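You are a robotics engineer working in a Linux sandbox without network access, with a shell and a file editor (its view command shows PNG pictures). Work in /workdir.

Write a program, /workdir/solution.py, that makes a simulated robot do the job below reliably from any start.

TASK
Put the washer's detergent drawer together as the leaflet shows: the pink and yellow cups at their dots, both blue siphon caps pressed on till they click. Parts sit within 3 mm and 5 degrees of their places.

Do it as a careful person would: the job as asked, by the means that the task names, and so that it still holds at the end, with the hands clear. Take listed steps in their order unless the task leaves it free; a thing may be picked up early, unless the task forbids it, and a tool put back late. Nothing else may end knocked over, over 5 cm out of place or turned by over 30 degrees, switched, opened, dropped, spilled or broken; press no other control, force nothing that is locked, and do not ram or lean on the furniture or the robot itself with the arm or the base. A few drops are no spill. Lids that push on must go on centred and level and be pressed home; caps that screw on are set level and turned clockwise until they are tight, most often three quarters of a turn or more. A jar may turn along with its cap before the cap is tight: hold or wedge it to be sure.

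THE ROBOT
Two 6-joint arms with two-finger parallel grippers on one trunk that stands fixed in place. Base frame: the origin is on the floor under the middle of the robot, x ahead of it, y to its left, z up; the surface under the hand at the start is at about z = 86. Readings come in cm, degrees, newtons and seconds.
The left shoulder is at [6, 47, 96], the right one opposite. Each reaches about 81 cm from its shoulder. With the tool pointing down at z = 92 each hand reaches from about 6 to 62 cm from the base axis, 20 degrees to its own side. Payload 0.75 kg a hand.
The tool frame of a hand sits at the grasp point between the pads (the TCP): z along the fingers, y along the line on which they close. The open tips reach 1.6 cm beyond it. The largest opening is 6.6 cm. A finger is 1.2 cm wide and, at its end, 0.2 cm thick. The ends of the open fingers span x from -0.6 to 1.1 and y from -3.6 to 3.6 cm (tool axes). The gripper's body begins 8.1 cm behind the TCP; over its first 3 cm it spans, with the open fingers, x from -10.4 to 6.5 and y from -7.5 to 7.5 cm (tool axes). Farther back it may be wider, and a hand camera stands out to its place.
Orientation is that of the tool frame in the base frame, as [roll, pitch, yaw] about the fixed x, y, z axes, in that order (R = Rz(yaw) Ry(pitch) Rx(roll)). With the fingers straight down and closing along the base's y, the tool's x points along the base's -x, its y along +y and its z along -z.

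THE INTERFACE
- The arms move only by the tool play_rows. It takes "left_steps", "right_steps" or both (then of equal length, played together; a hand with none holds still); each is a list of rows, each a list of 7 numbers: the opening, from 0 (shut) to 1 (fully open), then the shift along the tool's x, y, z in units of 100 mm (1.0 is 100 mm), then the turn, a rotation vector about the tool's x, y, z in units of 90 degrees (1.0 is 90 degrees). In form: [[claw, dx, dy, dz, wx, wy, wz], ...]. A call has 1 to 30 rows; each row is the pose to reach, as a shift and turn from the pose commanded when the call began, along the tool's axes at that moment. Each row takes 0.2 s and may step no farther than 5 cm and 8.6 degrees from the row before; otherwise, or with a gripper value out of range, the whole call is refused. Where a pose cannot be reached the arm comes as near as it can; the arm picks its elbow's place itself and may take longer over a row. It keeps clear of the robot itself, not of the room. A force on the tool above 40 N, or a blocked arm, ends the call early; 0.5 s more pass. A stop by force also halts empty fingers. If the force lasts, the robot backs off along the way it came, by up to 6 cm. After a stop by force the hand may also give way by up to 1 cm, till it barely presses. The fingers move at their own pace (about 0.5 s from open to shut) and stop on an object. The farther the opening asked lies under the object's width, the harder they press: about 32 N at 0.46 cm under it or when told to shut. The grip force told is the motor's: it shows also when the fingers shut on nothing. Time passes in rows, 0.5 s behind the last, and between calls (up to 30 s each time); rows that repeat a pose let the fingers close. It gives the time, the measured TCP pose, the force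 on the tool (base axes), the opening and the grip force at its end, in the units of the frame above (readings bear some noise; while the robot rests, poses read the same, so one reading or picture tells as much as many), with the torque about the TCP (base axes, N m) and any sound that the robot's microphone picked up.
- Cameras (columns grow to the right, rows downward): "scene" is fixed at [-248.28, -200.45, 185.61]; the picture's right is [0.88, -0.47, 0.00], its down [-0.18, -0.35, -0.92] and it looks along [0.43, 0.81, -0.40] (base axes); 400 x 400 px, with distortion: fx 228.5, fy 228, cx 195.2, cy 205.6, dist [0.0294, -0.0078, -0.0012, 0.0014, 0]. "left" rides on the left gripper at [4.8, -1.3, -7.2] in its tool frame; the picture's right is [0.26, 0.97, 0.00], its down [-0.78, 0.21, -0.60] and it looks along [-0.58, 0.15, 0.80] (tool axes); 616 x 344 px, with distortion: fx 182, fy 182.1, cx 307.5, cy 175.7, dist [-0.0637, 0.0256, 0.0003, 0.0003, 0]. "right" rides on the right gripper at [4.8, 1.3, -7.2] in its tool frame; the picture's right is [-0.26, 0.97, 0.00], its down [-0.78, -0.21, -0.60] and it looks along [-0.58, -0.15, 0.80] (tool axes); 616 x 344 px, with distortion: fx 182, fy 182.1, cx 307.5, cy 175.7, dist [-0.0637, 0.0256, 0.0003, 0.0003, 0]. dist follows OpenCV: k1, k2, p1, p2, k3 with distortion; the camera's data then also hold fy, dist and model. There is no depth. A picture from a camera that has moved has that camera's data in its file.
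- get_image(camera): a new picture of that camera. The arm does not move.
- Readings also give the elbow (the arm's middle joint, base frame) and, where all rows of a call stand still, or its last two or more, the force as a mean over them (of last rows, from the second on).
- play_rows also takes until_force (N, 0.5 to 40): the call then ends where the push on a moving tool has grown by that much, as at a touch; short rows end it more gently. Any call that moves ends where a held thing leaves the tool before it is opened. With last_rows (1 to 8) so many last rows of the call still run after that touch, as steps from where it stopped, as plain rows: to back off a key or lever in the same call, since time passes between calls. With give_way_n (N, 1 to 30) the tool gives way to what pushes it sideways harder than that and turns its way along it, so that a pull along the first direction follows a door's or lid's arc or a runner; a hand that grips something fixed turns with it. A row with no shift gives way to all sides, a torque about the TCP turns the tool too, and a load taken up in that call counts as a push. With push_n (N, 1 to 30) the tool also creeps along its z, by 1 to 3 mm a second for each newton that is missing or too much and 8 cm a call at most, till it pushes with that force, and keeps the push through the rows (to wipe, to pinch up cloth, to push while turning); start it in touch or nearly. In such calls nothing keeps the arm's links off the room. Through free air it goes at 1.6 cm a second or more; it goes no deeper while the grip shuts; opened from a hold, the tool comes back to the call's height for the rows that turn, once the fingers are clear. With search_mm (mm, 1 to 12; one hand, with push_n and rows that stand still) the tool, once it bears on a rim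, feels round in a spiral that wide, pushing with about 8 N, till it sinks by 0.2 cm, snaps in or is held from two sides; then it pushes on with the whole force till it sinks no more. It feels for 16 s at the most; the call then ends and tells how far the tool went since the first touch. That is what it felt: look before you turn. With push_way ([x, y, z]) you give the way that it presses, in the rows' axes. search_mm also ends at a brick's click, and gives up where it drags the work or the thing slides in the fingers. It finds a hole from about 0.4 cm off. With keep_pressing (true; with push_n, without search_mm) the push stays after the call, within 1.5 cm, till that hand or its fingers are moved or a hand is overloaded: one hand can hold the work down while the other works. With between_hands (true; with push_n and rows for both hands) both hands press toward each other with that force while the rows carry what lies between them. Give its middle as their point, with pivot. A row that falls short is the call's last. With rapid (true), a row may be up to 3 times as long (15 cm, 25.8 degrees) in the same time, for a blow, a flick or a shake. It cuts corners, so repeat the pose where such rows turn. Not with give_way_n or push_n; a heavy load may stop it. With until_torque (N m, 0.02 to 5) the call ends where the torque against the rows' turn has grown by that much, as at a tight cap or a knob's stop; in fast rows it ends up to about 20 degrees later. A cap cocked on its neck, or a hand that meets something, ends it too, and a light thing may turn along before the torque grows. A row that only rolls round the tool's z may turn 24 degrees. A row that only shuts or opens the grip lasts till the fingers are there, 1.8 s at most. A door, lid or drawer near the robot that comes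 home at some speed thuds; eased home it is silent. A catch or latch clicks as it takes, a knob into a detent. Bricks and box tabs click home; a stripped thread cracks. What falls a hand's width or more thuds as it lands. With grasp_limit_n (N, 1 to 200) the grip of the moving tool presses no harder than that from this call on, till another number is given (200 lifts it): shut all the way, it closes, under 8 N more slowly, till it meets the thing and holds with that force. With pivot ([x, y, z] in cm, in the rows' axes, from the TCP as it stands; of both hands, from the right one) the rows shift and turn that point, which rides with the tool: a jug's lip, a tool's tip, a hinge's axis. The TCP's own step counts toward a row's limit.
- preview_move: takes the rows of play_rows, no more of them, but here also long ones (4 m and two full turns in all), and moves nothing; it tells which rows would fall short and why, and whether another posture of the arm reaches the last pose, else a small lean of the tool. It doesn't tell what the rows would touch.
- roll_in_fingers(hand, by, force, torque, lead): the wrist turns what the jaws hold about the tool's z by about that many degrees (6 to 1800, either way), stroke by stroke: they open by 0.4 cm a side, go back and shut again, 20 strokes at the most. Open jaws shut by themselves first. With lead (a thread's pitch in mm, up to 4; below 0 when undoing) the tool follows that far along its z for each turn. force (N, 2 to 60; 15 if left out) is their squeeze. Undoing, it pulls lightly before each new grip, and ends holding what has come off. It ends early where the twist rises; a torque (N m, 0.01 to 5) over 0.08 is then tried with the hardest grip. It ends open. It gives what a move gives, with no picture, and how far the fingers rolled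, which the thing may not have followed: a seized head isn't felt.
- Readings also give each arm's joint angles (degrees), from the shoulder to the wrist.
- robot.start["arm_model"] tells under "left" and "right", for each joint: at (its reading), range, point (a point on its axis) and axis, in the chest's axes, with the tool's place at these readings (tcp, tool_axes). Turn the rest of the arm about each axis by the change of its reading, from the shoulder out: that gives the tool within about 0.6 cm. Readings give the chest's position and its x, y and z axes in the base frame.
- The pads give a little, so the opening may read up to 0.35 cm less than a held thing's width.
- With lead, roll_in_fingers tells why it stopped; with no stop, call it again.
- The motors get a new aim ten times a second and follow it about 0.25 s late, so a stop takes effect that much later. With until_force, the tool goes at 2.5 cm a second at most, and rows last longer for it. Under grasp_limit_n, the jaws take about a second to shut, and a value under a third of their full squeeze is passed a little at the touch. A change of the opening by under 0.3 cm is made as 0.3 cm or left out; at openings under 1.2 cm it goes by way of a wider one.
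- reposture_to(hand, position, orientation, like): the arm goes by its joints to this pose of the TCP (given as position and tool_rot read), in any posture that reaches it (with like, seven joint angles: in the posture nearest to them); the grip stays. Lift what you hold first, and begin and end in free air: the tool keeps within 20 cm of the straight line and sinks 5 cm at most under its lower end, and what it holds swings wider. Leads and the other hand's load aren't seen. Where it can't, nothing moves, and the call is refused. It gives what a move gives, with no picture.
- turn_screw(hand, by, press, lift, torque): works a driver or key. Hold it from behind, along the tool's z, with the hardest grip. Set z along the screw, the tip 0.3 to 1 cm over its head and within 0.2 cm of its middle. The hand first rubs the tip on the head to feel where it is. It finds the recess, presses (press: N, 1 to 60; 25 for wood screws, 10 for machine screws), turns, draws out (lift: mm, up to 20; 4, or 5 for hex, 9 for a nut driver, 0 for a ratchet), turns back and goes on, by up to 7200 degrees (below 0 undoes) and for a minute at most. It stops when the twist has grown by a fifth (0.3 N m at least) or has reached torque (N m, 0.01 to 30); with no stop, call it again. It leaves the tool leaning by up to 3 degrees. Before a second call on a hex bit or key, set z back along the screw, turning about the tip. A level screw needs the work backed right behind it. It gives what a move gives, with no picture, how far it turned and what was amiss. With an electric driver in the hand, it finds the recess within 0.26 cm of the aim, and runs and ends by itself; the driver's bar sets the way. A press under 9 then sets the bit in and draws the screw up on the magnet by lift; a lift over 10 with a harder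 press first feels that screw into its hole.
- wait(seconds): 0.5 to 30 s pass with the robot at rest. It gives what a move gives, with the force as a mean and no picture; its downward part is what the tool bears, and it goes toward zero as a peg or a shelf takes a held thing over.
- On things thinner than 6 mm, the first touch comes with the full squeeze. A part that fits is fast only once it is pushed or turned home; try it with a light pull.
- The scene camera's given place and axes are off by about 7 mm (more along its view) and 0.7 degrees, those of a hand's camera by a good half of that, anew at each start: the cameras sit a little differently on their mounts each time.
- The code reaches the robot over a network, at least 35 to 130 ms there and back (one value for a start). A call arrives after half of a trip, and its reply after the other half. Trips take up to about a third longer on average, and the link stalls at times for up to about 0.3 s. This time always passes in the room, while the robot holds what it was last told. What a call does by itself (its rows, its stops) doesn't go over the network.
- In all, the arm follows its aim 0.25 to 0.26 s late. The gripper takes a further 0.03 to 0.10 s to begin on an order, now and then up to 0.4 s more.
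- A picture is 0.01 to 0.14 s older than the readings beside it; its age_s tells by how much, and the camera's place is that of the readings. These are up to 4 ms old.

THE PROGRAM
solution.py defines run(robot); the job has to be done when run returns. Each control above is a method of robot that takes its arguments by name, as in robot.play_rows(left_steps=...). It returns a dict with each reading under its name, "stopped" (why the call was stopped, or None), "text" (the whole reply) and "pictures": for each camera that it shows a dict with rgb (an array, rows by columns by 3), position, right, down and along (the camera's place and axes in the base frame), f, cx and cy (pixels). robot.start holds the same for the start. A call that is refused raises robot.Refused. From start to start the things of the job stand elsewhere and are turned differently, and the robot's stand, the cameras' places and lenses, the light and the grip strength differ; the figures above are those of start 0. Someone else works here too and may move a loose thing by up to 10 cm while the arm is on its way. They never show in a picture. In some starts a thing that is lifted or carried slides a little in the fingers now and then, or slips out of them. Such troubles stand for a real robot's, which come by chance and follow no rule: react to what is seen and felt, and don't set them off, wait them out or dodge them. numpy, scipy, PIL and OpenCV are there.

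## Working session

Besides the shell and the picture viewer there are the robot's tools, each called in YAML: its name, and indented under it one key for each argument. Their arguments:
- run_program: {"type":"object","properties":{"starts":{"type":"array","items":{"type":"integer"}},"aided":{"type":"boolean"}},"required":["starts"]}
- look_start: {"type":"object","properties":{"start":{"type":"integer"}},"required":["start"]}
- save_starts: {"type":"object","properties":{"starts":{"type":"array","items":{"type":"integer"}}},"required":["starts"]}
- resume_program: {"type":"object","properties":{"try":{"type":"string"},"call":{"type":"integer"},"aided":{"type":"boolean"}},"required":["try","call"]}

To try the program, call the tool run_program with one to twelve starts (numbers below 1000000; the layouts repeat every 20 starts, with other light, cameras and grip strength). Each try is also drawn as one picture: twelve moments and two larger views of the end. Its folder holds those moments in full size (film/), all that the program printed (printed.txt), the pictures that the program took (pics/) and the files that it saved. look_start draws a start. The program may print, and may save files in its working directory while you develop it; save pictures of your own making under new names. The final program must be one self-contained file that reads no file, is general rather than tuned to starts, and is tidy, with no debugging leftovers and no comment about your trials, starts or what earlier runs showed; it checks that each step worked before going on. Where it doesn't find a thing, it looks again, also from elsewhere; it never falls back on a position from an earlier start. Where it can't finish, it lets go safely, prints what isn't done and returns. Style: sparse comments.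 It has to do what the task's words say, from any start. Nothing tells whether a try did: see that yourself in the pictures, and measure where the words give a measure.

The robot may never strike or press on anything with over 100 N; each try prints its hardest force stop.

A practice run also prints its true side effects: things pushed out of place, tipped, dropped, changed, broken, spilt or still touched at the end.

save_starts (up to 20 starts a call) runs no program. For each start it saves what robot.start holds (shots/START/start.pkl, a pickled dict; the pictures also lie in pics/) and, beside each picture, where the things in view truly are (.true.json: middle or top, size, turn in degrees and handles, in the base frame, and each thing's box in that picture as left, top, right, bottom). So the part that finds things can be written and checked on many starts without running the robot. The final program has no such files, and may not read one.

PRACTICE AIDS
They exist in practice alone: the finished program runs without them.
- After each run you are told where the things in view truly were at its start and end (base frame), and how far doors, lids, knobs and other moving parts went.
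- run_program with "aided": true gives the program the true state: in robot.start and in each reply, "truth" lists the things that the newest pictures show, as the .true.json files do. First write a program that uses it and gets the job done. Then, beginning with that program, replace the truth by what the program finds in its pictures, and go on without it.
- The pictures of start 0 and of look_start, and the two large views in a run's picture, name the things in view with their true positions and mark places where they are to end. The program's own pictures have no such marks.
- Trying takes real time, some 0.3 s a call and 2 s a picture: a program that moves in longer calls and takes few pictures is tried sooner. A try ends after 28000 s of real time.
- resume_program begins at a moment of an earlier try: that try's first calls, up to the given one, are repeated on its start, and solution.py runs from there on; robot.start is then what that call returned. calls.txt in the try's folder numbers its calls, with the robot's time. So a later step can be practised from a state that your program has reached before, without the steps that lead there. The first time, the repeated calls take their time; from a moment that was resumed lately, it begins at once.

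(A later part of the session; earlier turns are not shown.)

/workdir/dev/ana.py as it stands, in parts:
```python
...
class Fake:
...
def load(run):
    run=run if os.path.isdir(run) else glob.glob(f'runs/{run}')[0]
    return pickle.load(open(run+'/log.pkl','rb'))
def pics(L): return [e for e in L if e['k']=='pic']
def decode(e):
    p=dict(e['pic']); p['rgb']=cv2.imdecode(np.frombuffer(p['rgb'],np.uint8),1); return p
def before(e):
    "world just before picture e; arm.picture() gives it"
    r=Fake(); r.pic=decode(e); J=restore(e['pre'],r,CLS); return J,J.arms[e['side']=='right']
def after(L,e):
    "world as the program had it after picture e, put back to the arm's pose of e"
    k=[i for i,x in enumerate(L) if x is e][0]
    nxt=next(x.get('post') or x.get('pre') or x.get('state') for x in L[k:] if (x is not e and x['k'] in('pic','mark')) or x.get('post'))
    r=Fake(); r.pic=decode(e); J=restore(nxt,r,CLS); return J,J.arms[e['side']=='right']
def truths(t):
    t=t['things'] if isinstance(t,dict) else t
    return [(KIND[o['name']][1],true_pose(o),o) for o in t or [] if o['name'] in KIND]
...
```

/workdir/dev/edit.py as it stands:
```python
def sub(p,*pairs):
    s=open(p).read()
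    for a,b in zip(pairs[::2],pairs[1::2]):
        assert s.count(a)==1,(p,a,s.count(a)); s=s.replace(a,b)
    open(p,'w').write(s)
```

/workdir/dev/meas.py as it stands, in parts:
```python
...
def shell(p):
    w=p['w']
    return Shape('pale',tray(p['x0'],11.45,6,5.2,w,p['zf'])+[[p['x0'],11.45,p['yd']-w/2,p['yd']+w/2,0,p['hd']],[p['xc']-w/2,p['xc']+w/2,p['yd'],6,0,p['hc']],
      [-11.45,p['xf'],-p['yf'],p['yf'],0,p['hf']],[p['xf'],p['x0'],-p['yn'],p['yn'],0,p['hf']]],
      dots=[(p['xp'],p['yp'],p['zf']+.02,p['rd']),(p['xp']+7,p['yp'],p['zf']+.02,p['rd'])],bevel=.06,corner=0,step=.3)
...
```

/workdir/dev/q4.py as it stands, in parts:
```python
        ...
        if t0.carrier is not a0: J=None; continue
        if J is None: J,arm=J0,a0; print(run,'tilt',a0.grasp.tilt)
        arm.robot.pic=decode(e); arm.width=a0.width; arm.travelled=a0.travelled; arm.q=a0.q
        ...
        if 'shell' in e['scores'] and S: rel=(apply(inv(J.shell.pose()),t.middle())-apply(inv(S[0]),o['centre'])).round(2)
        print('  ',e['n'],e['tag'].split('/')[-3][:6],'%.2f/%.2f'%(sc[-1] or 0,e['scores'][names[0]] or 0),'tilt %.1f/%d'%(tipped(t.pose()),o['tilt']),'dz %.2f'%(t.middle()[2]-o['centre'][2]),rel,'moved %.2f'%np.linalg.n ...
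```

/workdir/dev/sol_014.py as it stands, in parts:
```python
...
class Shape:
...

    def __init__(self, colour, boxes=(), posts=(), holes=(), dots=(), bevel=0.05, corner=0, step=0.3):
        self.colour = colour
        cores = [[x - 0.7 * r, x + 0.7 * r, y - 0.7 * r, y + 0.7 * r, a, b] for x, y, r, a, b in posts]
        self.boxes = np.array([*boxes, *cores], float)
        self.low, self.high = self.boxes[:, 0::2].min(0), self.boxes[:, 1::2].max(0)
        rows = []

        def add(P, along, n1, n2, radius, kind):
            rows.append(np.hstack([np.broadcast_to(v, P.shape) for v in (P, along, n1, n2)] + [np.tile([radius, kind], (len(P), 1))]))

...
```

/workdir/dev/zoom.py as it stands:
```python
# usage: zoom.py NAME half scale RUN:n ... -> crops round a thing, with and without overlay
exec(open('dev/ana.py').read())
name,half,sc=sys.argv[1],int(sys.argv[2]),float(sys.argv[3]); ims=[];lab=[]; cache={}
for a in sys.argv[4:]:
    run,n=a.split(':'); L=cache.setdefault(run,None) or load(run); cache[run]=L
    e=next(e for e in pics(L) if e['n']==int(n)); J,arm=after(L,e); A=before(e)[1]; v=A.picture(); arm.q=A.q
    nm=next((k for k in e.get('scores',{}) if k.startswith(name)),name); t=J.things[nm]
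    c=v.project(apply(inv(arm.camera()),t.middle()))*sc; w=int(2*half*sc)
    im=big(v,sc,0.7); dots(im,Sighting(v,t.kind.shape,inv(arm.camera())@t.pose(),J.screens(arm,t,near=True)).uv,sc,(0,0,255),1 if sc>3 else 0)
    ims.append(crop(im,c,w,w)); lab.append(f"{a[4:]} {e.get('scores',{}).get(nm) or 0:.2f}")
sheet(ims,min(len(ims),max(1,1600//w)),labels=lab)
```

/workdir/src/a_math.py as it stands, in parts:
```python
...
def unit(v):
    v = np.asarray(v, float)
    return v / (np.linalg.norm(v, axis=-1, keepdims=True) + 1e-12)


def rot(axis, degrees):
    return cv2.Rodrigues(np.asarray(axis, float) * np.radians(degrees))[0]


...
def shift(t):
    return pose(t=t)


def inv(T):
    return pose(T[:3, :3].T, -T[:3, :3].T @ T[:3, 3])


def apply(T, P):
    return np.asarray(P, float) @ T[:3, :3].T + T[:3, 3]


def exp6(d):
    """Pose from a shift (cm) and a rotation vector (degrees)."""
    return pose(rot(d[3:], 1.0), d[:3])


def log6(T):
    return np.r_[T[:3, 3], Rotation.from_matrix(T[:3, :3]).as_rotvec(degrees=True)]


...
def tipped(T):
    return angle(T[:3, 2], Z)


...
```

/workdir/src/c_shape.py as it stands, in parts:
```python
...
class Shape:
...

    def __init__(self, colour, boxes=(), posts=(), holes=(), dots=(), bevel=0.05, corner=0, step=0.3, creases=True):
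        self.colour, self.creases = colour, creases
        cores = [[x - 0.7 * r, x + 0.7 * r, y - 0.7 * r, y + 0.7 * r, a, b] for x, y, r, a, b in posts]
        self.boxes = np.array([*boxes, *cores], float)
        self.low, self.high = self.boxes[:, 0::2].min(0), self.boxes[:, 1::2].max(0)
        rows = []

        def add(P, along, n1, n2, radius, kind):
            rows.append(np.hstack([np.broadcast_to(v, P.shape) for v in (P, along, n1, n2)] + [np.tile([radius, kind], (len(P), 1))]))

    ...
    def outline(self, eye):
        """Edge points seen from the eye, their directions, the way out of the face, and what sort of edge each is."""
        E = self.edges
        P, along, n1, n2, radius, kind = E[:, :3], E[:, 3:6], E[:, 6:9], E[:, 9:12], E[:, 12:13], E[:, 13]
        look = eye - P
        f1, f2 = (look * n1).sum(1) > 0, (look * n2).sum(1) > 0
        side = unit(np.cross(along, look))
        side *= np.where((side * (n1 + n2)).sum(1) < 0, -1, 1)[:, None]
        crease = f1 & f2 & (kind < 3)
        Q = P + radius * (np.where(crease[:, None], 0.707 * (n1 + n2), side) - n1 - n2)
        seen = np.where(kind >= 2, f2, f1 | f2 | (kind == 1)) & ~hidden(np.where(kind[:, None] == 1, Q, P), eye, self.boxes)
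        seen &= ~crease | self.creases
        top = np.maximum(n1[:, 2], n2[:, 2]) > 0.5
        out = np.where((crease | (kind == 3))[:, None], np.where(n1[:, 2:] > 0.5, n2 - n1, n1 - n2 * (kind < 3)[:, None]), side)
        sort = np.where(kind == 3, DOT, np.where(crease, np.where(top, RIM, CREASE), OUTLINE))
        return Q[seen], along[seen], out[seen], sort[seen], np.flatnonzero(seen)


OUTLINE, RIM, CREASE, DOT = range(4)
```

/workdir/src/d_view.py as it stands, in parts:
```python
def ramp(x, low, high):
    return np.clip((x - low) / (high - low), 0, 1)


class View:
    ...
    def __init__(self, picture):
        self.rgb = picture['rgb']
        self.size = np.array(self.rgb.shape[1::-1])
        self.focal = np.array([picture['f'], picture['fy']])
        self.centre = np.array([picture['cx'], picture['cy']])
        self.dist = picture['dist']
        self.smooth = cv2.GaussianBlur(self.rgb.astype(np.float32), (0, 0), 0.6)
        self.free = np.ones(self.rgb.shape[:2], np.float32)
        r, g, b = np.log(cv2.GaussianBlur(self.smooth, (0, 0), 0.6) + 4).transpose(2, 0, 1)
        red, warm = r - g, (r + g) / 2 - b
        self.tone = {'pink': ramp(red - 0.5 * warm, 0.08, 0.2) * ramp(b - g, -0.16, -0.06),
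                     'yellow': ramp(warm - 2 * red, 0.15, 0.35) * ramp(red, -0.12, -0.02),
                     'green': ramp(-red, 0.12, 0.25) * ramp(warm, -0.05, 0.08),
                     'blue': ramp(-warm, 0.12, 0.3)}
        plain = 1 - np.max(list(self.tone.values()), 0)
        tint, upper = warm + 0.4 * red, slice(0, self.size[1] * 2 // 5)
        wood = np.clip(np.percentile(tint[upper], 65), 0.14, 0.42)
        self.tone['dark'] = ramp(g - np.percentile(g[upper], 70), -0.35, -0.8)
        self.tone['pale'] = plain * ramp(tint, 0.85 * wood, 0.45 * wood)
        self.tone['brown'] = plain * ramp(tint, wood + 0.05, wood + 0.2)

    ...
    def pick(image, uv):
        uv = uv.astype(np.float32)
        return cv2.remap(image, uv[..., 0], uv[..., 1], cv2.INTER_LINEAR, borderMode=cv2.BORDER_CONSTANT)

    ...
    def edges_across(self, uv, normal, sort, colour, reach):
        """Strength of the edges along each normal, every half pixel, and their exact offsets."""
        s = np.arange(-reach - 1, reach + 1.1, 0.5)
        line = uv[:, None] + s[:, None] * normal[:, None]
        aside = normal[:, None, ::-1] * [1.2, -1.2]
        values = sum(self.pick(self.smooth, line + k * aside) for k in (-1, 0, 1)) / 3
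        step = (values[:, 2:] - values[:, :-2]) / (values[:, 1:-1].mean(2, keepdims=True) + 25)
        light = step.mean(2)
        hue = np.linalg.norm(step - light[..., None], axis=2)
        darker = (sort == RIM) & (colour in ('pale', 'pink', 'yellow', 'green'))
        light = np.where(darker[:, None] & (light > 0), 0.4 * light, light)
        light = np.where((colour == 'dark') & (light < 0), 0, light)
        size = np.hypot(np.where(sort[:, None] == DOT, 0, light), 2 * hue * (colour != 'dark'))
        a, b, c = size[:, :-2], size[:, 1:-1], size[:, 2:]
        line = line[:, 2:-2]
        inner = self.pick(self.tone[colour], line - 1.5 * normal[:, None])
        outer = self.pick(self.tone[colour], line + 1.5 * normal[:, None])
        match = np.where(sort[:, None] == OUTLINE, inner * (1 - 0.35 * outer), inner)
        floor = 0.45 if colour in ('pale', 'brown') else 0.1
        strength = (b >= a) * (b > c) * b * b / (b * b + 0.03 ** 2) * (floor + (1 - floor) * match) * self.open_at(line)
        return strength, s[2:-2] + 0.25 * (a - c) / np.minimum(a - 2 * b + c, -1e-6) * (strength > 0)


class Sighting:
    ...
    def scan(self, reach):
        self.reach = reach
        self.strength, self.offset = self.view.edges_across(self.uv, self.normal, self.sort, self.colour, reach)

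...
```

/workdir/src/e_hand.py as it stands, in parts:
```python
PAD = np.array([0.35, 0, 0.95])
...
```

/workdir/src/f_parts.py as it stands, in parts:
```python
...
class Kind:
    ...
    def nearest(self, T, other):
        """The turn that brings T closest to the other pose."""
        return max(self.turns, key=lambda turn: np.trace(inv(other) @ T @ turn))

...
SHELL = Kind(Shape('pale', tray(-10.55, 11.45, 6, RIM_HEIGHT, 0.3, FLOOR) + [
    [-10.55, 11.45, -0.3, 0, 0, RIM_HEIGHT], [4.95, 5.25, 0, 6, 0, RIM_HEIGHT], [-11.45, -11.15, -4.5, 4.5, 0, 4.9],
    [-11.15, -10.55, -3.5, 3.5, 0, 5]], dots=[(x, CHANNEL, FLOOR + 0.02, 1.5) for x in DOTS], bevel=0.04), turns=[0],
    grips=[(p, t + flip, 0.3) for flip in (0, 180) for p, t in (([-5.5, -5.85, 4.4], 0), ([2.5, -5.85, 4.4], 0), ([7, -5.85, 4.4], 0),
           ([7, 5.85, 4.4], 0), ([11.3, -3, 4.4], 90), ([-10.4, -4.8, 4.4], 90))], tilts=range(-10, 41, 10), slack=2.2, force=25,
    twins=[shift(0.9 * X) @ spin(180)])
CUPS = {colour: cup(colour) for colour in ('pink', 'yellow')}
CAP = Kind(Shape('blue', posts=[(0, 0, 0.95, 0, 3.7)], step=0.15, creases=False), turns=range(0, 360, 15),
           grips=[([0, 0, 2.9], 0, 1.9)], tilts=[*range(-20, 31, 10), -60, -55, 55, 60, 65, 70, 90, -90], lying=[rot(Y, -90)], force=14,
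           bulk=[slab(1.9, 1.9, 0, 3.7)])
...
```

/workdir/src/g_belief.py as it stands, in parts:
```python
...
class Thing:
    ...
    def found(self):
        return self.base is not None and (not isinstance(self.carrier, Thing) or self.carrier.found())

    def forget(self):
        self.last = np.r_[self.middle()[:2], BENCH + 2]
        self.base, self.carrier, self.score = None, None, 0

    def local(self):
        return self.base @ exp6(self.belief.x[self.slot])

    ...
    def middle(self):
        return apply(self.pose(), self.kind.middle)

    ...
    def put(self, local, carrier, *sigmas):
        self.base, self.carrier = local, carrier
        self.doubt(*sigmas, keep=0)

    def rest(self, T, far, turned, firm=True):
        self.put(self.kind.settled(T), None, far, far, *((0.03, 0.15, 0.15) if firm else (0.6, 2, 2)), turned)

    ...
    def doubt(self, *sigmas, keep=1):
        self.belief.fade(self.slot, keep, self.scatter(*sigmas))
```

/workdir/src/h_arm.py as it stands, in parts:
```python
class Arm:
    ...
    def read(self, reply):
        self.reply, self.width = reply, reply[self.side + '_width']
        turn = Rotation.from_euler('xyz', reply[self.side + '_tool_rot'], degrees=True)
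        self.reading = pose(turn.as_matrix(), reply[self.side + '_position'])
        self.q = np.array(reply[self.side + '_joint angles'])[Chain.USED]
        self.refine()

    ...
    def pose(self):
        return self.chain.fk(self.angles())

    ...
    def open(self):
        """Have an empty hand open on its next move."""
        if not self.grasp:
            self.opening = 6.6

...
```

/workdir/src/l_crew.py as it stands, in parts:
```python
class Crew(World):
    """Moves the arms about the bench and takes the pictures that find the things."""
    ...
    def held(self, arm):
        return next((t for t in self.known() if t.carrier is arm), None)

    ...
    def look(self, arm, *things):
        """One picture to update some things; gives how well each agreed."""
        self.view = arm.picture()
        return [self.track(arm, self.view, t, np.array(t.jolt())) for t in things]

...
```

```bash
cd /workdir && export OMP_NUM_THREADS=1 && cat > dev/q7.py <<'E'
# true in-hand shifts between consecutive looks (truth centre in the believed tool frame), and believed ones
exec(open('dev/ana.py').read())
for run in sys.argv[1:]:
    L=load(run); prev=None
    for e in pics(L):
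        if 'scores' not in e or not e['truth']: continue
        J,arm=after(L,e); t=J.held(arm)
        if not t or t.name not in e['scores']: prev=None; continue
        J0,a0=before(e); t0=J0.things[t.name]
        d=log6(shift(-PAD)@t.local()@inv(t0.local())@shift(PAD))
        c=[(np.linalg.norm(np.array(o['centre'])-t.middle()),o) for k,T,o in truths(e['truth']) if k is t.kind]
        if not c: continue
        o=min(c,key=first)[1]
        if np.abs(d[:3]).max()>.2 or np.abs(d[3:]).max()>2.5:
            print(run[4:],e['n'],t.name,e['tag'].split('/')[-3][:6],'%.2f'%(e['scores'][t.name] or 0),d.round(1),'tilt %.0f>%.0f true %d'%(tipped(t0.pose()),tipped(t.pose()),o['tilt']),'dz %.1f>%.1f'%(t0.middle()[2]-o['centre'][2],t.middle()[2]-o['centre'][2]))
E
python3 dev/q7.py 015_start{0,1,2,3,4,6} 014_start{5,19} | sed 's/  */ /g; s/ 0\. / 0 /g'
```

```text
start0 34 pink place 0.65 [ 0.1 -0. 0.3 0.4 -0.1 -0.1] tilt 0>0 true 1 dz 0.4>0.1
start0 97 cap 1 place 0.59 [ 0.1 -0. 0.2 -0.1 -4.6 0.3] tilt 15>11 true 13 dz 0.2>0.2
start0 122 cap 1 <genex 0.54 [ -0.1 0 -0.1 -2.2 -13.8 0.3] tilt 3>16 true 2 dz -0.2>-0.1
start0 162 cap 2 advanc 0.82 [ 0.2 -0. -0.4 0.4 -4.4 -0.3] tilt 90>85 true 89 dz -0.0>0.4
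start1 149 cap 1 insert 0.55 [-0. 0 -0. 0 -8.2 -0. ] tilt 0>9 true 1 dz -0.4>-0.4
start1 153 cap 1 <genex 0.39 [-0. 0 0. -0.6 -3.7 -0.1] tilt 3>7 true 4 dz -0.4>-0.4
start1 158 cap 1 <genex 0.44 [-0.1 -0. -0. -0.2 -9.2 0.8] tilt 4>13 true 5 dz -0.4>-0.4
start1 260 cap 2 place 0.57 [-0.1 0 0.3 0.3 3.6 -0.5] tilt 15>19 true 16 dz 0.1>-0.1
start1 281 cap 2 place 0.77 [ -0.1 0 0. -0.8 -14.6 -0. ] tilt 1>14 true 2 dz -0.2>-0.2
start1 288 cap 2 insert 0.67 [ 0.2 -0. -0.3 0.2 -2. -1. ] tilt 5>7 true 7 dz -0.4>-0.1
start1 296 cap 2 <genex 0.60 [0. 0 0.1 0.4 2.5 0.2] tilt 5>2 true 5 dz -0.0>-0.0
start1 392 strainer <genex 0.47 [ 0.1 0 -0.5 -0.3 -0.3 -0.4] tilt 0>0 true 1 dz -0.0>0.4
start1 395 strainer insert 0.53 [-0.2 -0. 0.5 0.4 0.4 0 ] tilt 7>6 true 7 dz 0.5>-0.0
start1 432 panel advanc 0.56 [-0.2 -0. 0.2 -0.3 1.3 -0.3] tilt 0>2 true 0 dz 0.1>0.0
start2 117 cap 1 advanc 0.65 [ 0 0.1 -0.4 -0.6 1. 0.6] tilt 90>91 true 90 dz -0.0>0.4
start2 119 cap 1 place 0.66 [-0. -0. 0 -0. -4.1 0.2] tilt 15>11 true 15 dz 0.4>0.2
start2 144 cap 1 <genex 0.39 [ 0.1 0 -0.1 0 -8.4 0 ] tilt 1>9 true 2 dz -0.1>-0.0
start2 146 cap 1 <genex 0.41 [-0. 0 -0. 0.2 -6.3 0 ] tilt 2>8 true 5 dz -0.1>-0.0
start3 36 pink insert 0.37 [-0.4 0 -0.3 -0.8 -7.9 -0.3] tilt 4>4 true 8 dz 0.2>0.5
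start3 38 pink insert 0.45 [-0.3 0 0.5 0.2 -8.4 0.5] tilt 4>4 true 15 dz 0.4>-0.0
start4 152 cap 1 <genex 0.47 [ -0.1 0 -0. -0.8 -14.2 0.1] tilt 0>15 true 1 dz -0.2>-0.1
start4 185 cap 2 <genex 0.58 [ -0.2 0 0.1 -1.3 -10.2 -0. ] tilt 1>11 true 1 dz -0.2>-0.3
start4 187 cap 2 <genex 0.50 [-0.1 -0. 0.1 0.4 -5.4 0.1] tilt 1>6 true 9 dz -0.4>-0.4
start4 190 cap 2 insert 0.68 [ 0.3 -0. -0.4 -0.1 12. -0. ] tilt 4>8 true 10 dz -0.3>0.0
start4 194 cap 2 <genex 0.53 [-0.2 0 0.1 -0.9 -9.3 0.2] tilt 2>11 true 1 dz 0.0>-0.1
start4 196 cap 2 <genex 0.75 [ -0.2 0 0.1 -0.7 -12.2 0.2] tilt 2>13 true 7 dz -0.2>-0.2
start6 73 yellow <genex 0.38 [-0.2 0 0.2 -0.1 -3.9 -1.1] tilt 0>4 true 1 dz 0.0>-0.1
start6 105 cap 1 place 0.58 [ 0 -0. -0.1 -0.1 3. -1. ] tilt 90>87 true 89 dz -0.0>0.0
start6 150 cap 1 advanc 0.86 [ 0 -0. -0.1 0.6 -6.7 -0.7] tilt 90>83 true 90 dz 0.0>-0.0
start6 183 cap 1 place 0.34 [ 0.3 -0. -0.3 0.1 1.2 0.8] tilt 90>89 true 89 dz -0.0>-0.1
start6 205 cap 1 advanc 0.72 [ 0.1 0 -0.3 -0.4 -2.6 0.4] tilt 89>87 true 89 dz 0.1>0.2
start6 207 cap 1 place 0.69 [ 0.1 0 0.5 -0. -4.7 -0.3] tilt 15>10 true 14 dz 0.5>-0.0
start6 228 cap 1 insert 0.55 [ 0.1 0 -0.1 1.4 -3.3 -0.1] tilt 1>3 true 1 dz -0.3>-0.2
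start6 230 cap 1 <genex 0.44 [-0.1 -0. 0 -0.1 -7.2 -0.2] tilt 3>9 true 0 dz -0.3>-0.3
start6 265 cap 2 advanc 0.74 [ 0.1 0 -0.3 -0.3 -3.1 0.3] tilt 90>87 true 90 dz 0.0>0.2
start6 319 cap 2 advanc 0.90 [ 0.3 -0. -0.4 0.6 -6.4 -0.8] tilt 90>83 true 90 dz 0.1>0.4
start5 56 yellow advanc 0.39 [ 0 -0. 0.2 0.1 1. -0.1] tilt 0>1 true 0 dz 0.3>0.0
start5 110 cap 1 insert 0.51 [-0.1 0 -0.5 -0.2 -3.2 -0. ] tilt 1>4 true 1 dz -0.9>-0.4
start5 190 cover work 0.46 [-0.3 0 0.1 1.2 0.2 -0.3] tilt 1>2 true 1 dz -0.0>0.0
start5 193 cover advanc 0.38 [ 0.3 -0. 0.3 -1.2 -1. -0.6] tilt 0>2 true 1 dz 0.8>0.3
start5 197 cover insert 0.50 [-0.3 -0. 0.2 0.4 0.8 0.7] tilt 4>5 true 5 dz 0.5>0.4
start5 249 strainer work 0.52 [-0.1 -0. -0.5 -0.2 3.4 -0.4] tilt 0>3 true 1 dz -0.6>-0.2
start19 57 yellow work 0.47 [-0.2 0 -0.1 -0.7 0.1 -0.3] tilt 1>1 true 0 dz -0.2>0.0
start19 68 yellow insert 0.40 [ 0.2 -0. 0.4 1.3 0.5 0 ] tilt 1>2 true 1 dz 0.9>0.5
start19 113 cap 1 advanc 0.59 [-0.2 0 0.3 0.9 6.6 -0.3] tilt 1>7 true 1 dz 0.1>-0.1
start19 117 cap 1 insert 0.38 [-0.2 -0. 0.2 0.6 -4.5 -0.1] tilt 0>4 true 6 dz 0.1>-0.1
start19 151 cap 2 advanc 0.73 [ 0 0. 0.2 -0.5 -6.3 0.6] tilt 16>9 true 16 dz 0.2>0.1
```

```bash
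cd /workdir && export OMP_NUM_THREADS=1 && python3 dev/zoom.py cap 45 4.4 015_start1:277 015_start1:281 015_start1:147 015_start1:149 015_start4:183 015_start4:185 015_start0:120 015_start0:122
```

```text
(no output)
```

View /workdir/dev/v.png

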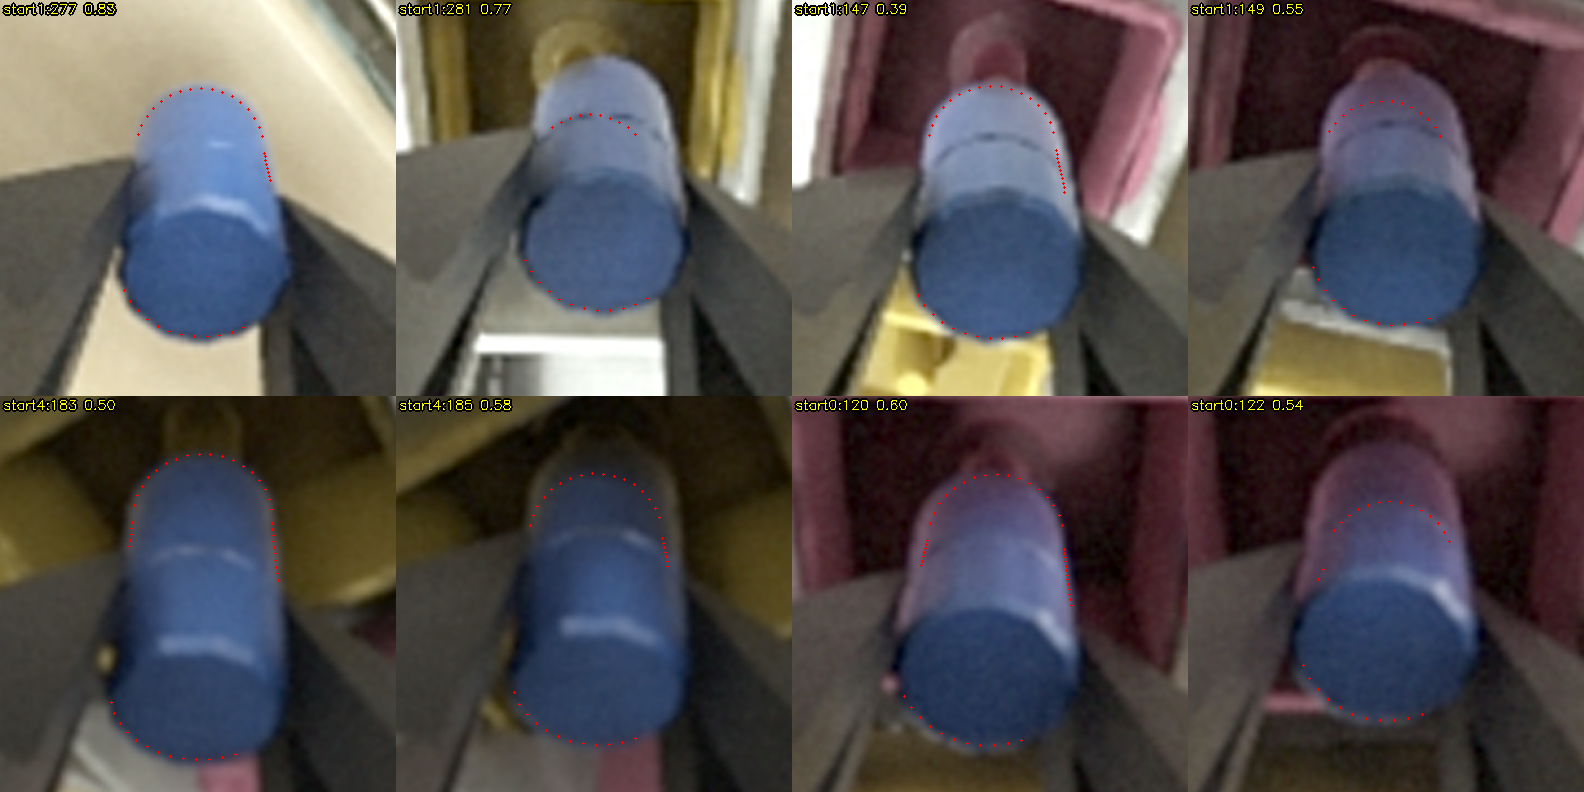

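```bash
cd /workdir && export OMP_NUM_THREADS=1 && python3 - <<'E'
exec(open('dev/edit.py').read())
sub('src/d_view.py', '''        floor = 0.45 if colour in ('pale', 'brown') else 0.1
''', '''        if colour == 'blue':  # the glossy cap takes on the colour round it, but stays the bluer of the two
            bluer = self.pick(self.warm, line + 2 * normal[:, None]) - self.pick(self.warm, line - 2 * normal[:, None])
            match = np.where(sort[:, None] == OUTLINE, ramp(bluer, 0.03, 0.2), inner)
        floor = 0.45 if colour in ('pale', 'brown') else 0.1
''', '''        red, warm = r - g, (r + g) / 2 - b
''','''        red, warm = r - g, (r + g) / 2 - b
        self.warm = warm
''')
sub('src/f_parts.py','posts=[(0, 0, 0.95, 0, 3.7)]','posts=[(0, 0, 0.965, -0.04, 3.74)]')
s=open('dev/q4.py').read()
s=s.replace("for run in sys.argv[1:]:","ERR=[]; V='v' in sys.argv\nif 'c' in sys.argv: CAP.shape.creases=True\nfor run in [a for a in sys.argv[1:] if len(a)>1]:")
s=s.replace("J,arm=J0,a0; print(run,'tilt',a0.grasp.tilt)","J,arm=J0,a0; V and print(run,'tilt',a0.grasp.tilt)")
s=s.replace("        print('  ',e['n']","        ERR.append((abs(a0.grasp.tilt)<40,sc[-1] or 0,abs(tipped(t.pose())-o['tilt']),t.middle()[2]-o['centre'][2],np.linalg.norm(rel[:2]) if len(rel) else np.nan,rel[2] if len(rel) else np.nan))\n        V and print('  ',e['n']")
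s+='''
a=np.array(ERR)
for k in (0,1):
    b=a[a[:,0]==k][:,1:]; print(k,len(b),'score,tilt,dz,lat,relz mean',np.nanmean(b,0).round(2),'p90',np.nanpercentile(np.abs(b),90,axis=0).round(2),'min score',b[:,0].min().round(2))
'''
open('dev/q4.py','w').write(s)
E
R="015_start0 015_start1 015_start2 015_start4 015_start6 014_start5 014_start19"; (python3 dev/q4.py $R 2>/dev/null & python3 dev/q4.py c $R 2>/dev/null | sed 's/^/crease /'; wait)
```

```text
0 40 score,tilt,dz,lat,relz mean [0.87 0.7  0.05  nan  nan] p90 [0.94 1.25 0.25  nan  nan] min score 0.46
1 81 score,tilt,dz,lat,relz mean [ 0.72  2.58 -0.02  0.18 -0.13] p90 [0.9  4.3  0.34 0.43 0.32] min score 0.13
crease 0 40 score,tilt,dz,lat,relz mean [0.81 1.13 0.05  nan  nan] p90 [0.94 2.5  0.23  nan  nan] min score 0.5
crease 1 81 score,tilt,dz,lat,relz mean [ 0.72  0.85 -0.11  0.13 -0.24] p90 [0.84 1.83 0.32 0.23 0.38] min score 0.39
```

```bash
cd /workdir && export OMP_NUM_THREADS=1 && R="015_start0 015_start2 015_start4 015_start6 014_start5 014_start19"; python3 dev/q4.py c v $R 2>/dev/null | awk '/tilt -?[0-9]+$/{p=($3>-40 && $3<40)} p' | cut -c1-100 | sed 's/  */ /g'
```

```text
015_start0 tilt 0
 115 advanc 0.82/0.51 tilt 1.2/1 dz -0.09 moved 0.11
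 118 place 0.68/0.47 tilt 2.4/1 dz 0.21 moved 0.15
 120 insert 0.64/0.60 tilt 2.8/1 dz -0.16 [ 0.13 0.08 -0.26] moved 0.02
 122 <genex 0.63/0.54 tilt 3.0/2 dz -0.19 [ 0.16 0.14 -0.29] moved 0.02
 124 <genex 0.69/0.40 tilt 5.1/7 dz -0.03 [ 0.12 -0.04 -0.13] moved 0.18
015_start2 tilt 10
 137 advanc 0.86/0.81 tilt 0.8/0 dz -0.00 moved 0.14
 140 place 0.81/0.54 tilt 0.3/1 dz -0.15 moved 0.04
 142 insert 0.70/0.53 tilt 2.0/2 dz -0.14 [ 0.02 0.11 -0.24] moved 0.14
 144 <genex 0.76/0.39 tilt 2.2/2 dz -0.04 [ 0.04 0.08 -0.14] moved 0.03
 146 <genex 0.66/0.41 tilt 4.6/5 dz 0.21 [ 0.05 -0. 0.12] moved 0.01
015_start4 tilt 10
 143 advanc 0.89/0.85 tilt 1.0/0 dz 0.02 moved 0.17
 146 place 0.68/0.64 tilt 0.7/1 dz -0.13 moved 0.04
 148 insert 0.71/0.74 tilt 1.7/2 dz -0.32 [-0.25 0.03 -0.34] moved 0.01
 150 <genex 0.69/0.43 tilt 0.3/1 dz -0.31 [-0.2 0.14 -0.34] moved 0.02
 152 <genex 0.53/0.47 tilt 0.2/1 dz -0.33 [-0.15 0.05 -0.35] moved 0.03
015_start4 tilt 10
 178 advanc 0.82/0.60 tilt 0.1/0 dz -0.14 moved 0.11
 181 place 0.78/0.77 tilt 0.5/1 dz -0.21 moved 0.04
 183 insert 0.76/0.50 tilt 1.0/1 dz -0.33 [-0.21 0.06 -0.34] moved 0.01
 185 <genex 0.66/0.58 tilt 1.0/1 dz -0.36 [-0.1 0.1 -0.38] moved 0.03
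 187 <genex 0.63/0.50 tilt 6.7/9 dz -0.24 [-0.1 0.13 -0.25] moved 0.16
 190 insert 0.77/0.68 tilt 8.8/10 dz -0.10 [-0.11 0.1 -0.12] moved 0.04
 192 insert 0.73/0.44 tilt 1.9/1 dz -0.20 [-0.07 0.07 -0.21] moved 0.02
 194 <genex 0.68/0.53 tilt 3.0/1 dz -0.17 [-0.12 0.08 -0.18] moved 0.08
 196 <genex 0.76/0.75 tilt 5.2/7 dz -0.20 [-0.11 0.07 -0.21] moved 0.08
015_start6 tilt 10
 223 advanc 0.82/0.49 tilt 0.3/1 dz -0.03 moved 0.17
 226 place 0.76/0.38 tilt 4.7/0 dz -0.23 moved 0.09
 228 insert 0.63/0.55 tilt 3.8/1 dz -0.59 [ 0.32 0.37 -0.58] moved 0.27
 230 <genex 0.64/0.44 tilt 4.7/0 dz -0.66 [ 0.32 0.29 -0.65] moved 0.03
 232 <genex 0.60/0.42 tilt 10.7/7 dz -0.58 [ 0.32 0.25 -0.56] moved 0.07
014_start5 tilt 0
 103 work 0.90/0.70 tilt 0.4/0 dz -0.12 moved 0.09
 106 advanc 0.83/0.50 tilt 0.0/0 dz 0.05 moved 0.02
 108 insert 0.77/0.57 tilt 0.9/0 dz -0.21 [-0. 0.11 -0.31] moved 0.04
 110 insert 0.72/0.51 tilt 2.4/1 dz -0.20 [ 0.02 0.14 -0.29] moved 0.67
014_start5 tilt 0
 133 work 0.91/0.47 tilt 0.1/1 dz -0.08 moved 0.05
 137 advanc 0.78/0.45 tilt 0.2/1 dz 0.08 moved 0.03
 139 insert 0.64/0.43 tilt 0.6/0 dz -0.26 [-0.22 0.03 -0.35] moved 0.01
 141 insert 0.54/0.20 tilt 1.8/1 dz -0.01 [-0.16 -0.02 -0.1 ] moved 0.29
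014_start19 tilt 10
 110 work 0.78/0.60 tilt 0.5/0 dz 0.03 moved 0.06
 113 advanc 0.81/0.59 tilt 2.4/1 dz 0.04 moved 0.06
 115 insert 0.74/0.59 tilt 4.9/6 dz 0.09 [ 0.02 0.13 -0.33] moved 0.03
 117 insert 0.54/0.38 tilt 11.6/6 dz 0.00 [ 0.38 0.36 -0.42] moved 0.42
014_start19 tilt 20
 167 work 0.89/0.73 tilt 0.9/1 dz 0.08 moved 0.05
 170 advanc 0.75/0.52 tilt 1.0/1 dz 0.20 moved 0.03
 172 insert 0.71/0.35 tilt 1.0/1 dz 0.23 [ 0.16 0.17 -0.2 ] moved 0.00
 174 insert 0.44/0.21 tilt 5.0/1 dz 0.26 [ 0.36 0.36 -0.16] moved 0.22
0 32 score,tilt,dz,lat,relz mean [0.82 1.24 0.08 nan nan] p90 [0.94 2.56 0.25 nan nan] min score
1 45 score,tilt,dz,lat,relz mean [ 0.72 1.23 -0.12 0.21 -0.28] p90 [0.85 3.35 0.33 0.45 0.48] min 
```

```bash
cd /workdir && export OMP_NUM_THREADS=1 && cat > dev/q8.py <<'E'
# believed - true in the shell frame, by part, at the first (free) insertion looks; also along the tool's x
exec(open('dev/ana.py').read())
from collections import defaultdict
D=defaultdict(list)
for run in sys.argv[1:]:
    L=load(run)
    for e in pics(L):
        if 'scores' not in e or not e['truth'] or 'shell' not in e['scores'] or not e['tag'].endswith('insert/go/look'): continue
        J,arm=after(L,e); t=J.held(arm); S=[T for k,T,o in truths(e['truth']) if k is SHELL]
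        if not S or not t or not J.shell.found(): continue
        b=apply(inv(J.shell.pose()),t.middle())
        c=[apply(inv(S[0]),o['centre']) for k,T,o in truths(e['truth']) if k is t.kind]
        if not c: continue
        d=b-min(c,key=lambda c:np.linalg.norm(c-b)); x=unit((inv(J.shell.pose())@arm.pose())[:3,0]*[1,1,0])
        D[t.name[:3]].append([*d,d@x,d@np.cross(Z,x),J.shell.pose()[2,3]-86])
for k in D: a=np.array(D[k]); print(k,len(a),np.median(a,0).round(2),a.std(0).round(2))
print([(o['name'],o['size'],o['foot_top_z']) for k,T,o in truths(e['truth'])])
E
python3 dev/q8.py 015_start{0,1,2,4,6} 014_start{5,19}
```

```text
pin 19 [-0.04  0.01 -0.06 -0.01 -0.04  0.07] [0.08 0.07 0.06 0.07 0.07 0.16]
yel 20 [ 0.01  0.07 -0.01 -0.07  0.    0.07] [0.04 0.06 0.19 0.06 0.05 0.15]
cap 33 [ 0.13  0.05 -0.34 -0.18 -0.03  0.07] [0.15 0.11 0.19 0.14 0.05 0.13]
cov 7 [-0.08 -0.08  0.32  0.12  0.05  0.01] [0.23 0.06 0.05 0.17 0.09 0.02]
gat 8 [ 0.05 -0.1  -0.16 -0.12 -0.04  0.02] [0.06 0.06 0.04 0.03 0.05 0.02]
str 11 [ 0.11 -0.   -0.09 -0.03 -0.01  0.02] [0.06 0.08 0.03 0.07 0.12 0.04]
pan 9 [-0.06  0.    0.08  0.02  0.04  0.02] [0.05 0.11 0.15 0.1  0.06 0.01]
[('detergent drawer shell', [22.9, 12.0, 5.2], [86.0, 91.2]), ('softener cup', [4.6, 5.6, 3.4], [86.4, 89.8]), ('bleach cup', [4.6, 5.6, 3.4], [86.4, 89.8]), ('liquid gate', [1.4, 5.3, 5.9], [86.5, 92.4]), ('strainer plate', [1.4, 5.6, 5.9], [86.5, 92.4]), ('cup cover', [15.7, 6.2, 2.4], [86.0, 88.4]), ('front panel', [2.3, 14.0, 7.0], [86.0, 93.0]), ('siphon cap', [1.9, 1.9, 3.7], [87.2, 90.9]), ('siphon cap', [1.9, 1.9, 3.7], [87.1, 90.8]), ('drying block', [8.0, 6.6, 1.7], [86.0, 87.7]), ('detergent drawer leaflet', [42.0, 19.3, 26.5], [86.0, 112.5])]
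```

```bash
cd /workdir && export OMP_NUM_THREADS=1 && python3 - <<'E'
exec(open('dev/edit.py').read())
sub('src/f_parts.py','posts=[(0, 0, 0.965, -0.04, 3.74)], step=0.15, creases=False)','posts=[(0, 0, 0.935, 0, 3.7)], step=0.15)')
sub('src/c_shape.py',', step=0.3, creases=True):',', step=0.3):','self.colour, self.creases = colour, creases','self.colour = colour',"        seen &= ~crease | self.creases\n","")
E
cat > dev/replay.py <<'E'
# shadow replay of whole runs with the present estimator: replay.py [v] [NAME] RUN...   (stats: believed - true in the shell frame)
exec(open('dev/ana.py').read())
from collections import defaultdict
REC=Fake(); REC.n=0; Crew.look=_look
runs=[a for a in sys.argv[1:] if '_start' in a]; V=[a[2:] for a in sys.argv[1:] if a.startswith('v=')]
for a in sys.argv[1:]:
    if a.startswith('x='): exec(a[2:])
D=defaultdict(list); SC=defaultdict(list)
def nm(c): return c and getattr(c,'name',None) or c and c.side
for run in runs:
    L=load(run); J=None; last=None
    for e in pics(L):
        J0,a0=before(e)
        if J is None: J,_=before(e); rb=J.robot
        arm=J.arms[e['side']=='right']; rb.pic=decode(e)
        for n,t0 in J0.things.items():
            t=J.things[n]; was=last and last.things[n]
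            if was is None or nm(t0.carrier)==nm(was.carrier) and (t0.base is None)==(was.base is None) and (t0.base is None or np.allclose(t0.base,was.base)): continue
            if t0.base is None: t.base is not None and t.found() and t.forget(); continue
            if not t.found(): continue
            if isinstance(t0.carrier,Arm):
                A=J.arms[t0.carrier.side=='right']; g=t0.carrier.grasp; b=inv(A.pose())@t.pose(); ideal=inv(g.tool)@t.kind.nearest(inv(g.tool),b)
                slip=log6(shift(-PAD)@b@inv(ideal)@shift(PAD))*[1,0,1,0,1,0]; t.put(shift(PAD)@exp6(slip)@shift(-PAD)@ideal,A,0.08,0.04,0.08,0.7,1.2,0.7); A.grasp=g
            elif t0.carrier is not None: t.put(t0.base,J.shell,*((0.12,0.12,0.3,2,2,1.5) if isinstance(was.carrier,Arm) else (0.07,0.04,0.04,0.4,0.4,0.6)))
            elif isinstance(was.carrier,Arm): t.rest(t0.pose(),0.5,10 if t.kind is CAP else 3)
            elif 'scores' in e: t.rest(t.pose()@inv(was.pose())@t0.pose(),.2,2)
        arm.width,arm.travelled,arm.q=a0.width,a0.travelled,a0.q
        if 'scores' not in e:
            miss=[t for t in J.things.values() if not t.found()]
            J.scan(arm,miss if 'locate' in e['tag'] else None); last=after(L,e)[0]
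            for n in ('cap 1','cap 2'):
                a,b=J.things['cap 1'],J.things['cap 2']; c=last.things['cap 1']
                if a.found() and b.found() and c.found() and not a.carrier and not b.carrier and np.linalg.norm(a.middle()-c.middle())>np.linalg.norm(b.middle()-c.middle()):
                    J.things['cap 1'],J.things['cap 2']=b,a; a.name,b.name=b.name,a.name
            for n in ('cap 1','cap 2'):
                t,c=J.things[n],last.things[n]
                if t.found() and c.found() and t.pose()[:3,2]@c.pose()[:3,2]<0: t.rest(t.pose()@shift(3.7*Z)@pose(rot(Y,180)),.3,3)
            continue
        last=after(L,e)[0]
        if 'genexpr>/go' in e['tag'] and J.held(arm): J.shell.doubt(0.1,0.1,0,0,0,0.7); J.held(arm).doubt(0.04,0.01,0.04,0.3,1,0.3)
        things=[J.things[n] for n in e['scores'] if J.things[n].found()]; sc=J.look(arm,*things)
        for t,s in zip(things,sc):
            where='hand' if t.carrier is arm else 'seat' if t.carrier else 'bench'
            if s is not None and (e['scores'][t.name] or 0)>.3: SC[t.name[:3],where].append(s)
            tr=truths(e['truth']); S=[T for k,T,o in tr if k is SHELL]; c=[o for k,T,o in tr if k is t.kind]
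            if not c or t.kind is SHELL: continue
            o=min(c,key=lambda o:np.linalg.norm(o['centre']-t.middle())); d=''
            if S and J.shell.found() and 'shell' in e['scores']:
                d=apply(inv(J.shell.pose()),t.middle())-apply(inv(S[0]),o['centre']); x=unit((inv(J.shell.pose())@arm.pose())[:3,0]*[1,1,0])
                if where=='hand': D[t.name[:3],'touch' if 'genexpr' in e['tag'] else 'free'].append([*d,d@x,d@np.cross(Z,x),abs(tipped(t.pose())-o['tilt'])])
                d=d.round(2)
            elif where=='hand': D[t.name[:3],'air'].append([0,0,t.middle()[2]-o['centre'][2],0,0,abs(tipped(t.pose())-o['tilt'])])
            if any(t.name.startswith(v) for v in V): print(run[4:],e['n'],t.name,e['tag'].split('/')[-3][:6],'%.2f/%.2f'%(s or 0,e['scores'][t.name] or 0),'tilt %.1f/%d'%(tipped(t.pose()),o['tilt']),'dz %.2f'%(t.middle()[2]-o['centre'][2]),d)
for k in sorted(D): a=np.array(D[k]); print(k,len(a),np.median(a,0).round(2),a.std(0).round(2))
print(' '.join(f"{k[0]}/{k[1]} {np.median(SC[k]):.2f}>{min(SC[k]):.2f}" for k in sorted(SC)))
E
time (python3 dev/replay.py 015_start{0,1,2} > /tmp/a 2>&1 & python3 dev/replay.py 015_start{4,6} 014_start5 >/tmp/b 2>&1; wait); cat /tmp/a /tmp/b
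```

```text
('cap', 'air') 24 [0.   0.   0.01 0.   0.   0.43] [0.   0.   0.08 0.   0.   0.49]
('cap', 'touch') 37 [-0.08 -0.02  0.07  0.06  0.02  0.58] [0.07 0.05 0.11 0.06 0.06 0.94]
('cov', 'air') 1 [0.   0.   0.12 0.   0.   0.35] [0. 0. 0. 0. 0. 0.]
('cov', 'free') 1 [0.22 0.2  0.23 0.22 0.2  0.02] [0. 0. 0. 0. 0. 0.]
('cov', 'touch') 4 [-0.24 -0.23 -0.15 -0.24 -0.23  0.34] [0.1  0.08 0.12 0.1  0.08 0.12]
('gat', 'air') 1 [0.   0.   0.07 0.   0.   0.66] [0. 0. 0. 0. 0. 0.]
('gat', 'free') 1 [ 0.21  0.02 -0.23 -0.21 -0.02  0.64] [0. 0. 0. 0. 0. 0.]
('gat', 'touch') 5 [ 0.13 -0.03 -0.33 -0.13  0.03  0.44] [0.05 0.03 0.08 0.05 0.03 0.47]
('pan', 'air') 1 [0.   0.   0.05 0.   0.   0.98] [0. 0. 0. 0. 0. 0.]
('pan', 'free') 1 [-0.07  0.32  0.38  0.32  0.07  1.34] [0. 0. 0. 0. 0. 0.]
('pan', 'touch') 7 [-0.11  0.14  0.48  0.13  0.11  2.63] [0.1  0.04 0.02 0.04 0.1  0.94]
('pin', 'air') 3 [0.   0.   0.03 0.   0.   0.95] [0.   0.   0.08 0.   0.   0.1 ]
('pin', 'free') 3 [-0.02 -0.02  0.25 -0.   -0.07  0.56] [0.09 0.04 0.12 0.05 0.06 0.15]
('pin', 'touch') 16 [ 0.02 -0.    0.02  0.01 -0.    0.56] [0.07 0.07 0.04 0.07 0.07 0.79]
('str', 'air') 1 [ 0.    0.   -0.04  0.    0.    1.79] [0. 0. 0. 0. 0. 0.]
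('str', 'free') 1 [ 0.06 -0.06  0.04 -0.06  0.06  1.27] [0. 0. 0. 0. 0. 0.]
('str', 'touch') 13 [ 0.03 -0.05  0.04 -0.03  0.05  0.52] [0.04 0.06 0.05 0.05 0.06 0.33]
('yel', 'air') 3 [0.   0.   0.05 0.   0.   0.71] [0.   0.   0.05 0.   0.   0.1 ]
('yel', 'free') 3 [ 0.01  0.09 -0.05 -0.09 -0.06  0.41] [0.06 0.05 0.05 0.06 0.04 0.14]
('yel', 'touch') 17 [ 0.02  0.03 -0.03 -0.03 -0.04  0.58] [0.06 0.05 0.05 0.06 0.05 0.43]
cap/bench 0.82>0.64 cap/hand 0.75>0.55 cap/seat 0.75>0.65 cov/bench 0.70>0.68 cov/hand 0.58>0.56 cov/seat 0.61>0.61 gat/bench 0.63>0.56 gat/hand 0.68>0.45 gat/seat 0.59>0.59 pan/bench 0.51>0.38 pan/hand 0.47>0.38 pan/seat 0.65>0.65 pin/bench 0.57>0.45 pin/hand 0.57>0.38 pin/seat 0.63>0.33 she/bench 0.53>0.32 str/bench 0.43>0.36 str/hand 0.54>0.44 str/seat 0.44>0.44 yel/bench 0.68>0.61 yel/hand 0.51>0.45 yel/seat 0.59>0.44
('cap', 'air') 31 [ 0.    0.   -0.01  0.    0.    0.61] [0.   0.   0.12 0.   0.   0.74]
('cap', 'touch') 17 [-0.03  0.01 -0.1  -0.04 -0.    1.3 ] [0.1  0.09 0.09 0.11 0.06 1.35]
('cov', 'air') 2 [0.   0.   0.08 0.   0.   0.32] [0.   0.   0.02 0.   0.   0.23]
('cov', 'touch') 6 [ 0.24 -0.06  0.01 -0.24  0.06  0.8 ] [0.04 0.03 0.04 0.04 0.03 0.47]
('gat', 'air') 2 [ 0.    0.   -0.05  0.    0.    2.12] [0.   0.   0.03 0.   0.   1.54]
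('gat', 'touch') 7 [-0.01 -0.02 -0.13 -0.02  0.01  2.65] [0.04 0.05 0.02 0.05 0.04 0.99]
('pan', 'air') 2 [0.   0.   0.28 0.   0.   1.02] [0.   0.   0.26 0.   0.   0.35]
('pan', 'touch') 6 [ 0.02 -0.33  0.3   0.34  0.02  0.37] [0.08 0.03 0.12 0.03 0.08 0.07]
('pin', 'air') 4 [ 0.    0.   -0.01  0.    0.    0.8 ] [0.   0.   0.07 0.   0.   0.16]
('pin', 'free') 2 [ 0.01  0.07 -0.01 -0.07  0.01  0.51] [0.04 0.04 0.04 0.04 0.04 0.03]
('pin', 'touch') 16 [-0.01  0.07 -0.03 -0.07 -0.01  0.71] [0.06 0.12 0.09 0.12 0.06 0.58]
('str', 'air') 2 [ 0.    0.   -0.01  0.    0.    2.23] [0.   0.   0.03 0.   0.   0.33]
('str', 'touch') 6 [ 0.04  0.14 -0.14  0.14 -0.04  2.6 ] [0.06 0.07 0.03 0.07 0.06 0.68]
('yel', 'air') 4 [ 0.    0.   -0.01  0.    0.    0.81] [0.   0.   0.05 0.   0.   0.42]
('yel', 'free') 2 [-0.03  0.07 -0.04 -0.07 -0.03  0.56] [0.04 0.06 0.02 0.06 0.04 0.21]
('yel', 'touch') 17 [ 0.01  0.05 -0.04 -0.05  0.01  0.63] [0.03 0.12 0.05 0.12 0.03 0.77]
cap/bench 0.77>0.60 cap/hand 0.74>0.52 cap/seat 0.74>0.64 cov/bench 0.67>0.66 cov/hand 0.61>0.56 cov/seat 0.54>0.54 gat/bench 0.50>0.48 gat/hand 0.49>0.44 gat/seat 0.71>0.71 pan/bench 0.49>0.47 pan/hand 0.52>0.43 pan/seat 0.59>0.59 pin/bench 0.60>0.52 pin/hand 0.53>0.30 pin/seat 0.48>0.45 she/bench 0.53>0.32 str/bench 0.47>0.45 str/hand 0.54>0.47 str/seat 0.54>0.54 yel/bench 0.55>0.48 yel/hand 0.45>0.26 yel/seat 0.46>0.39
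real	1m46.264s
user	3m19.150s
sys	0m1.427s
```

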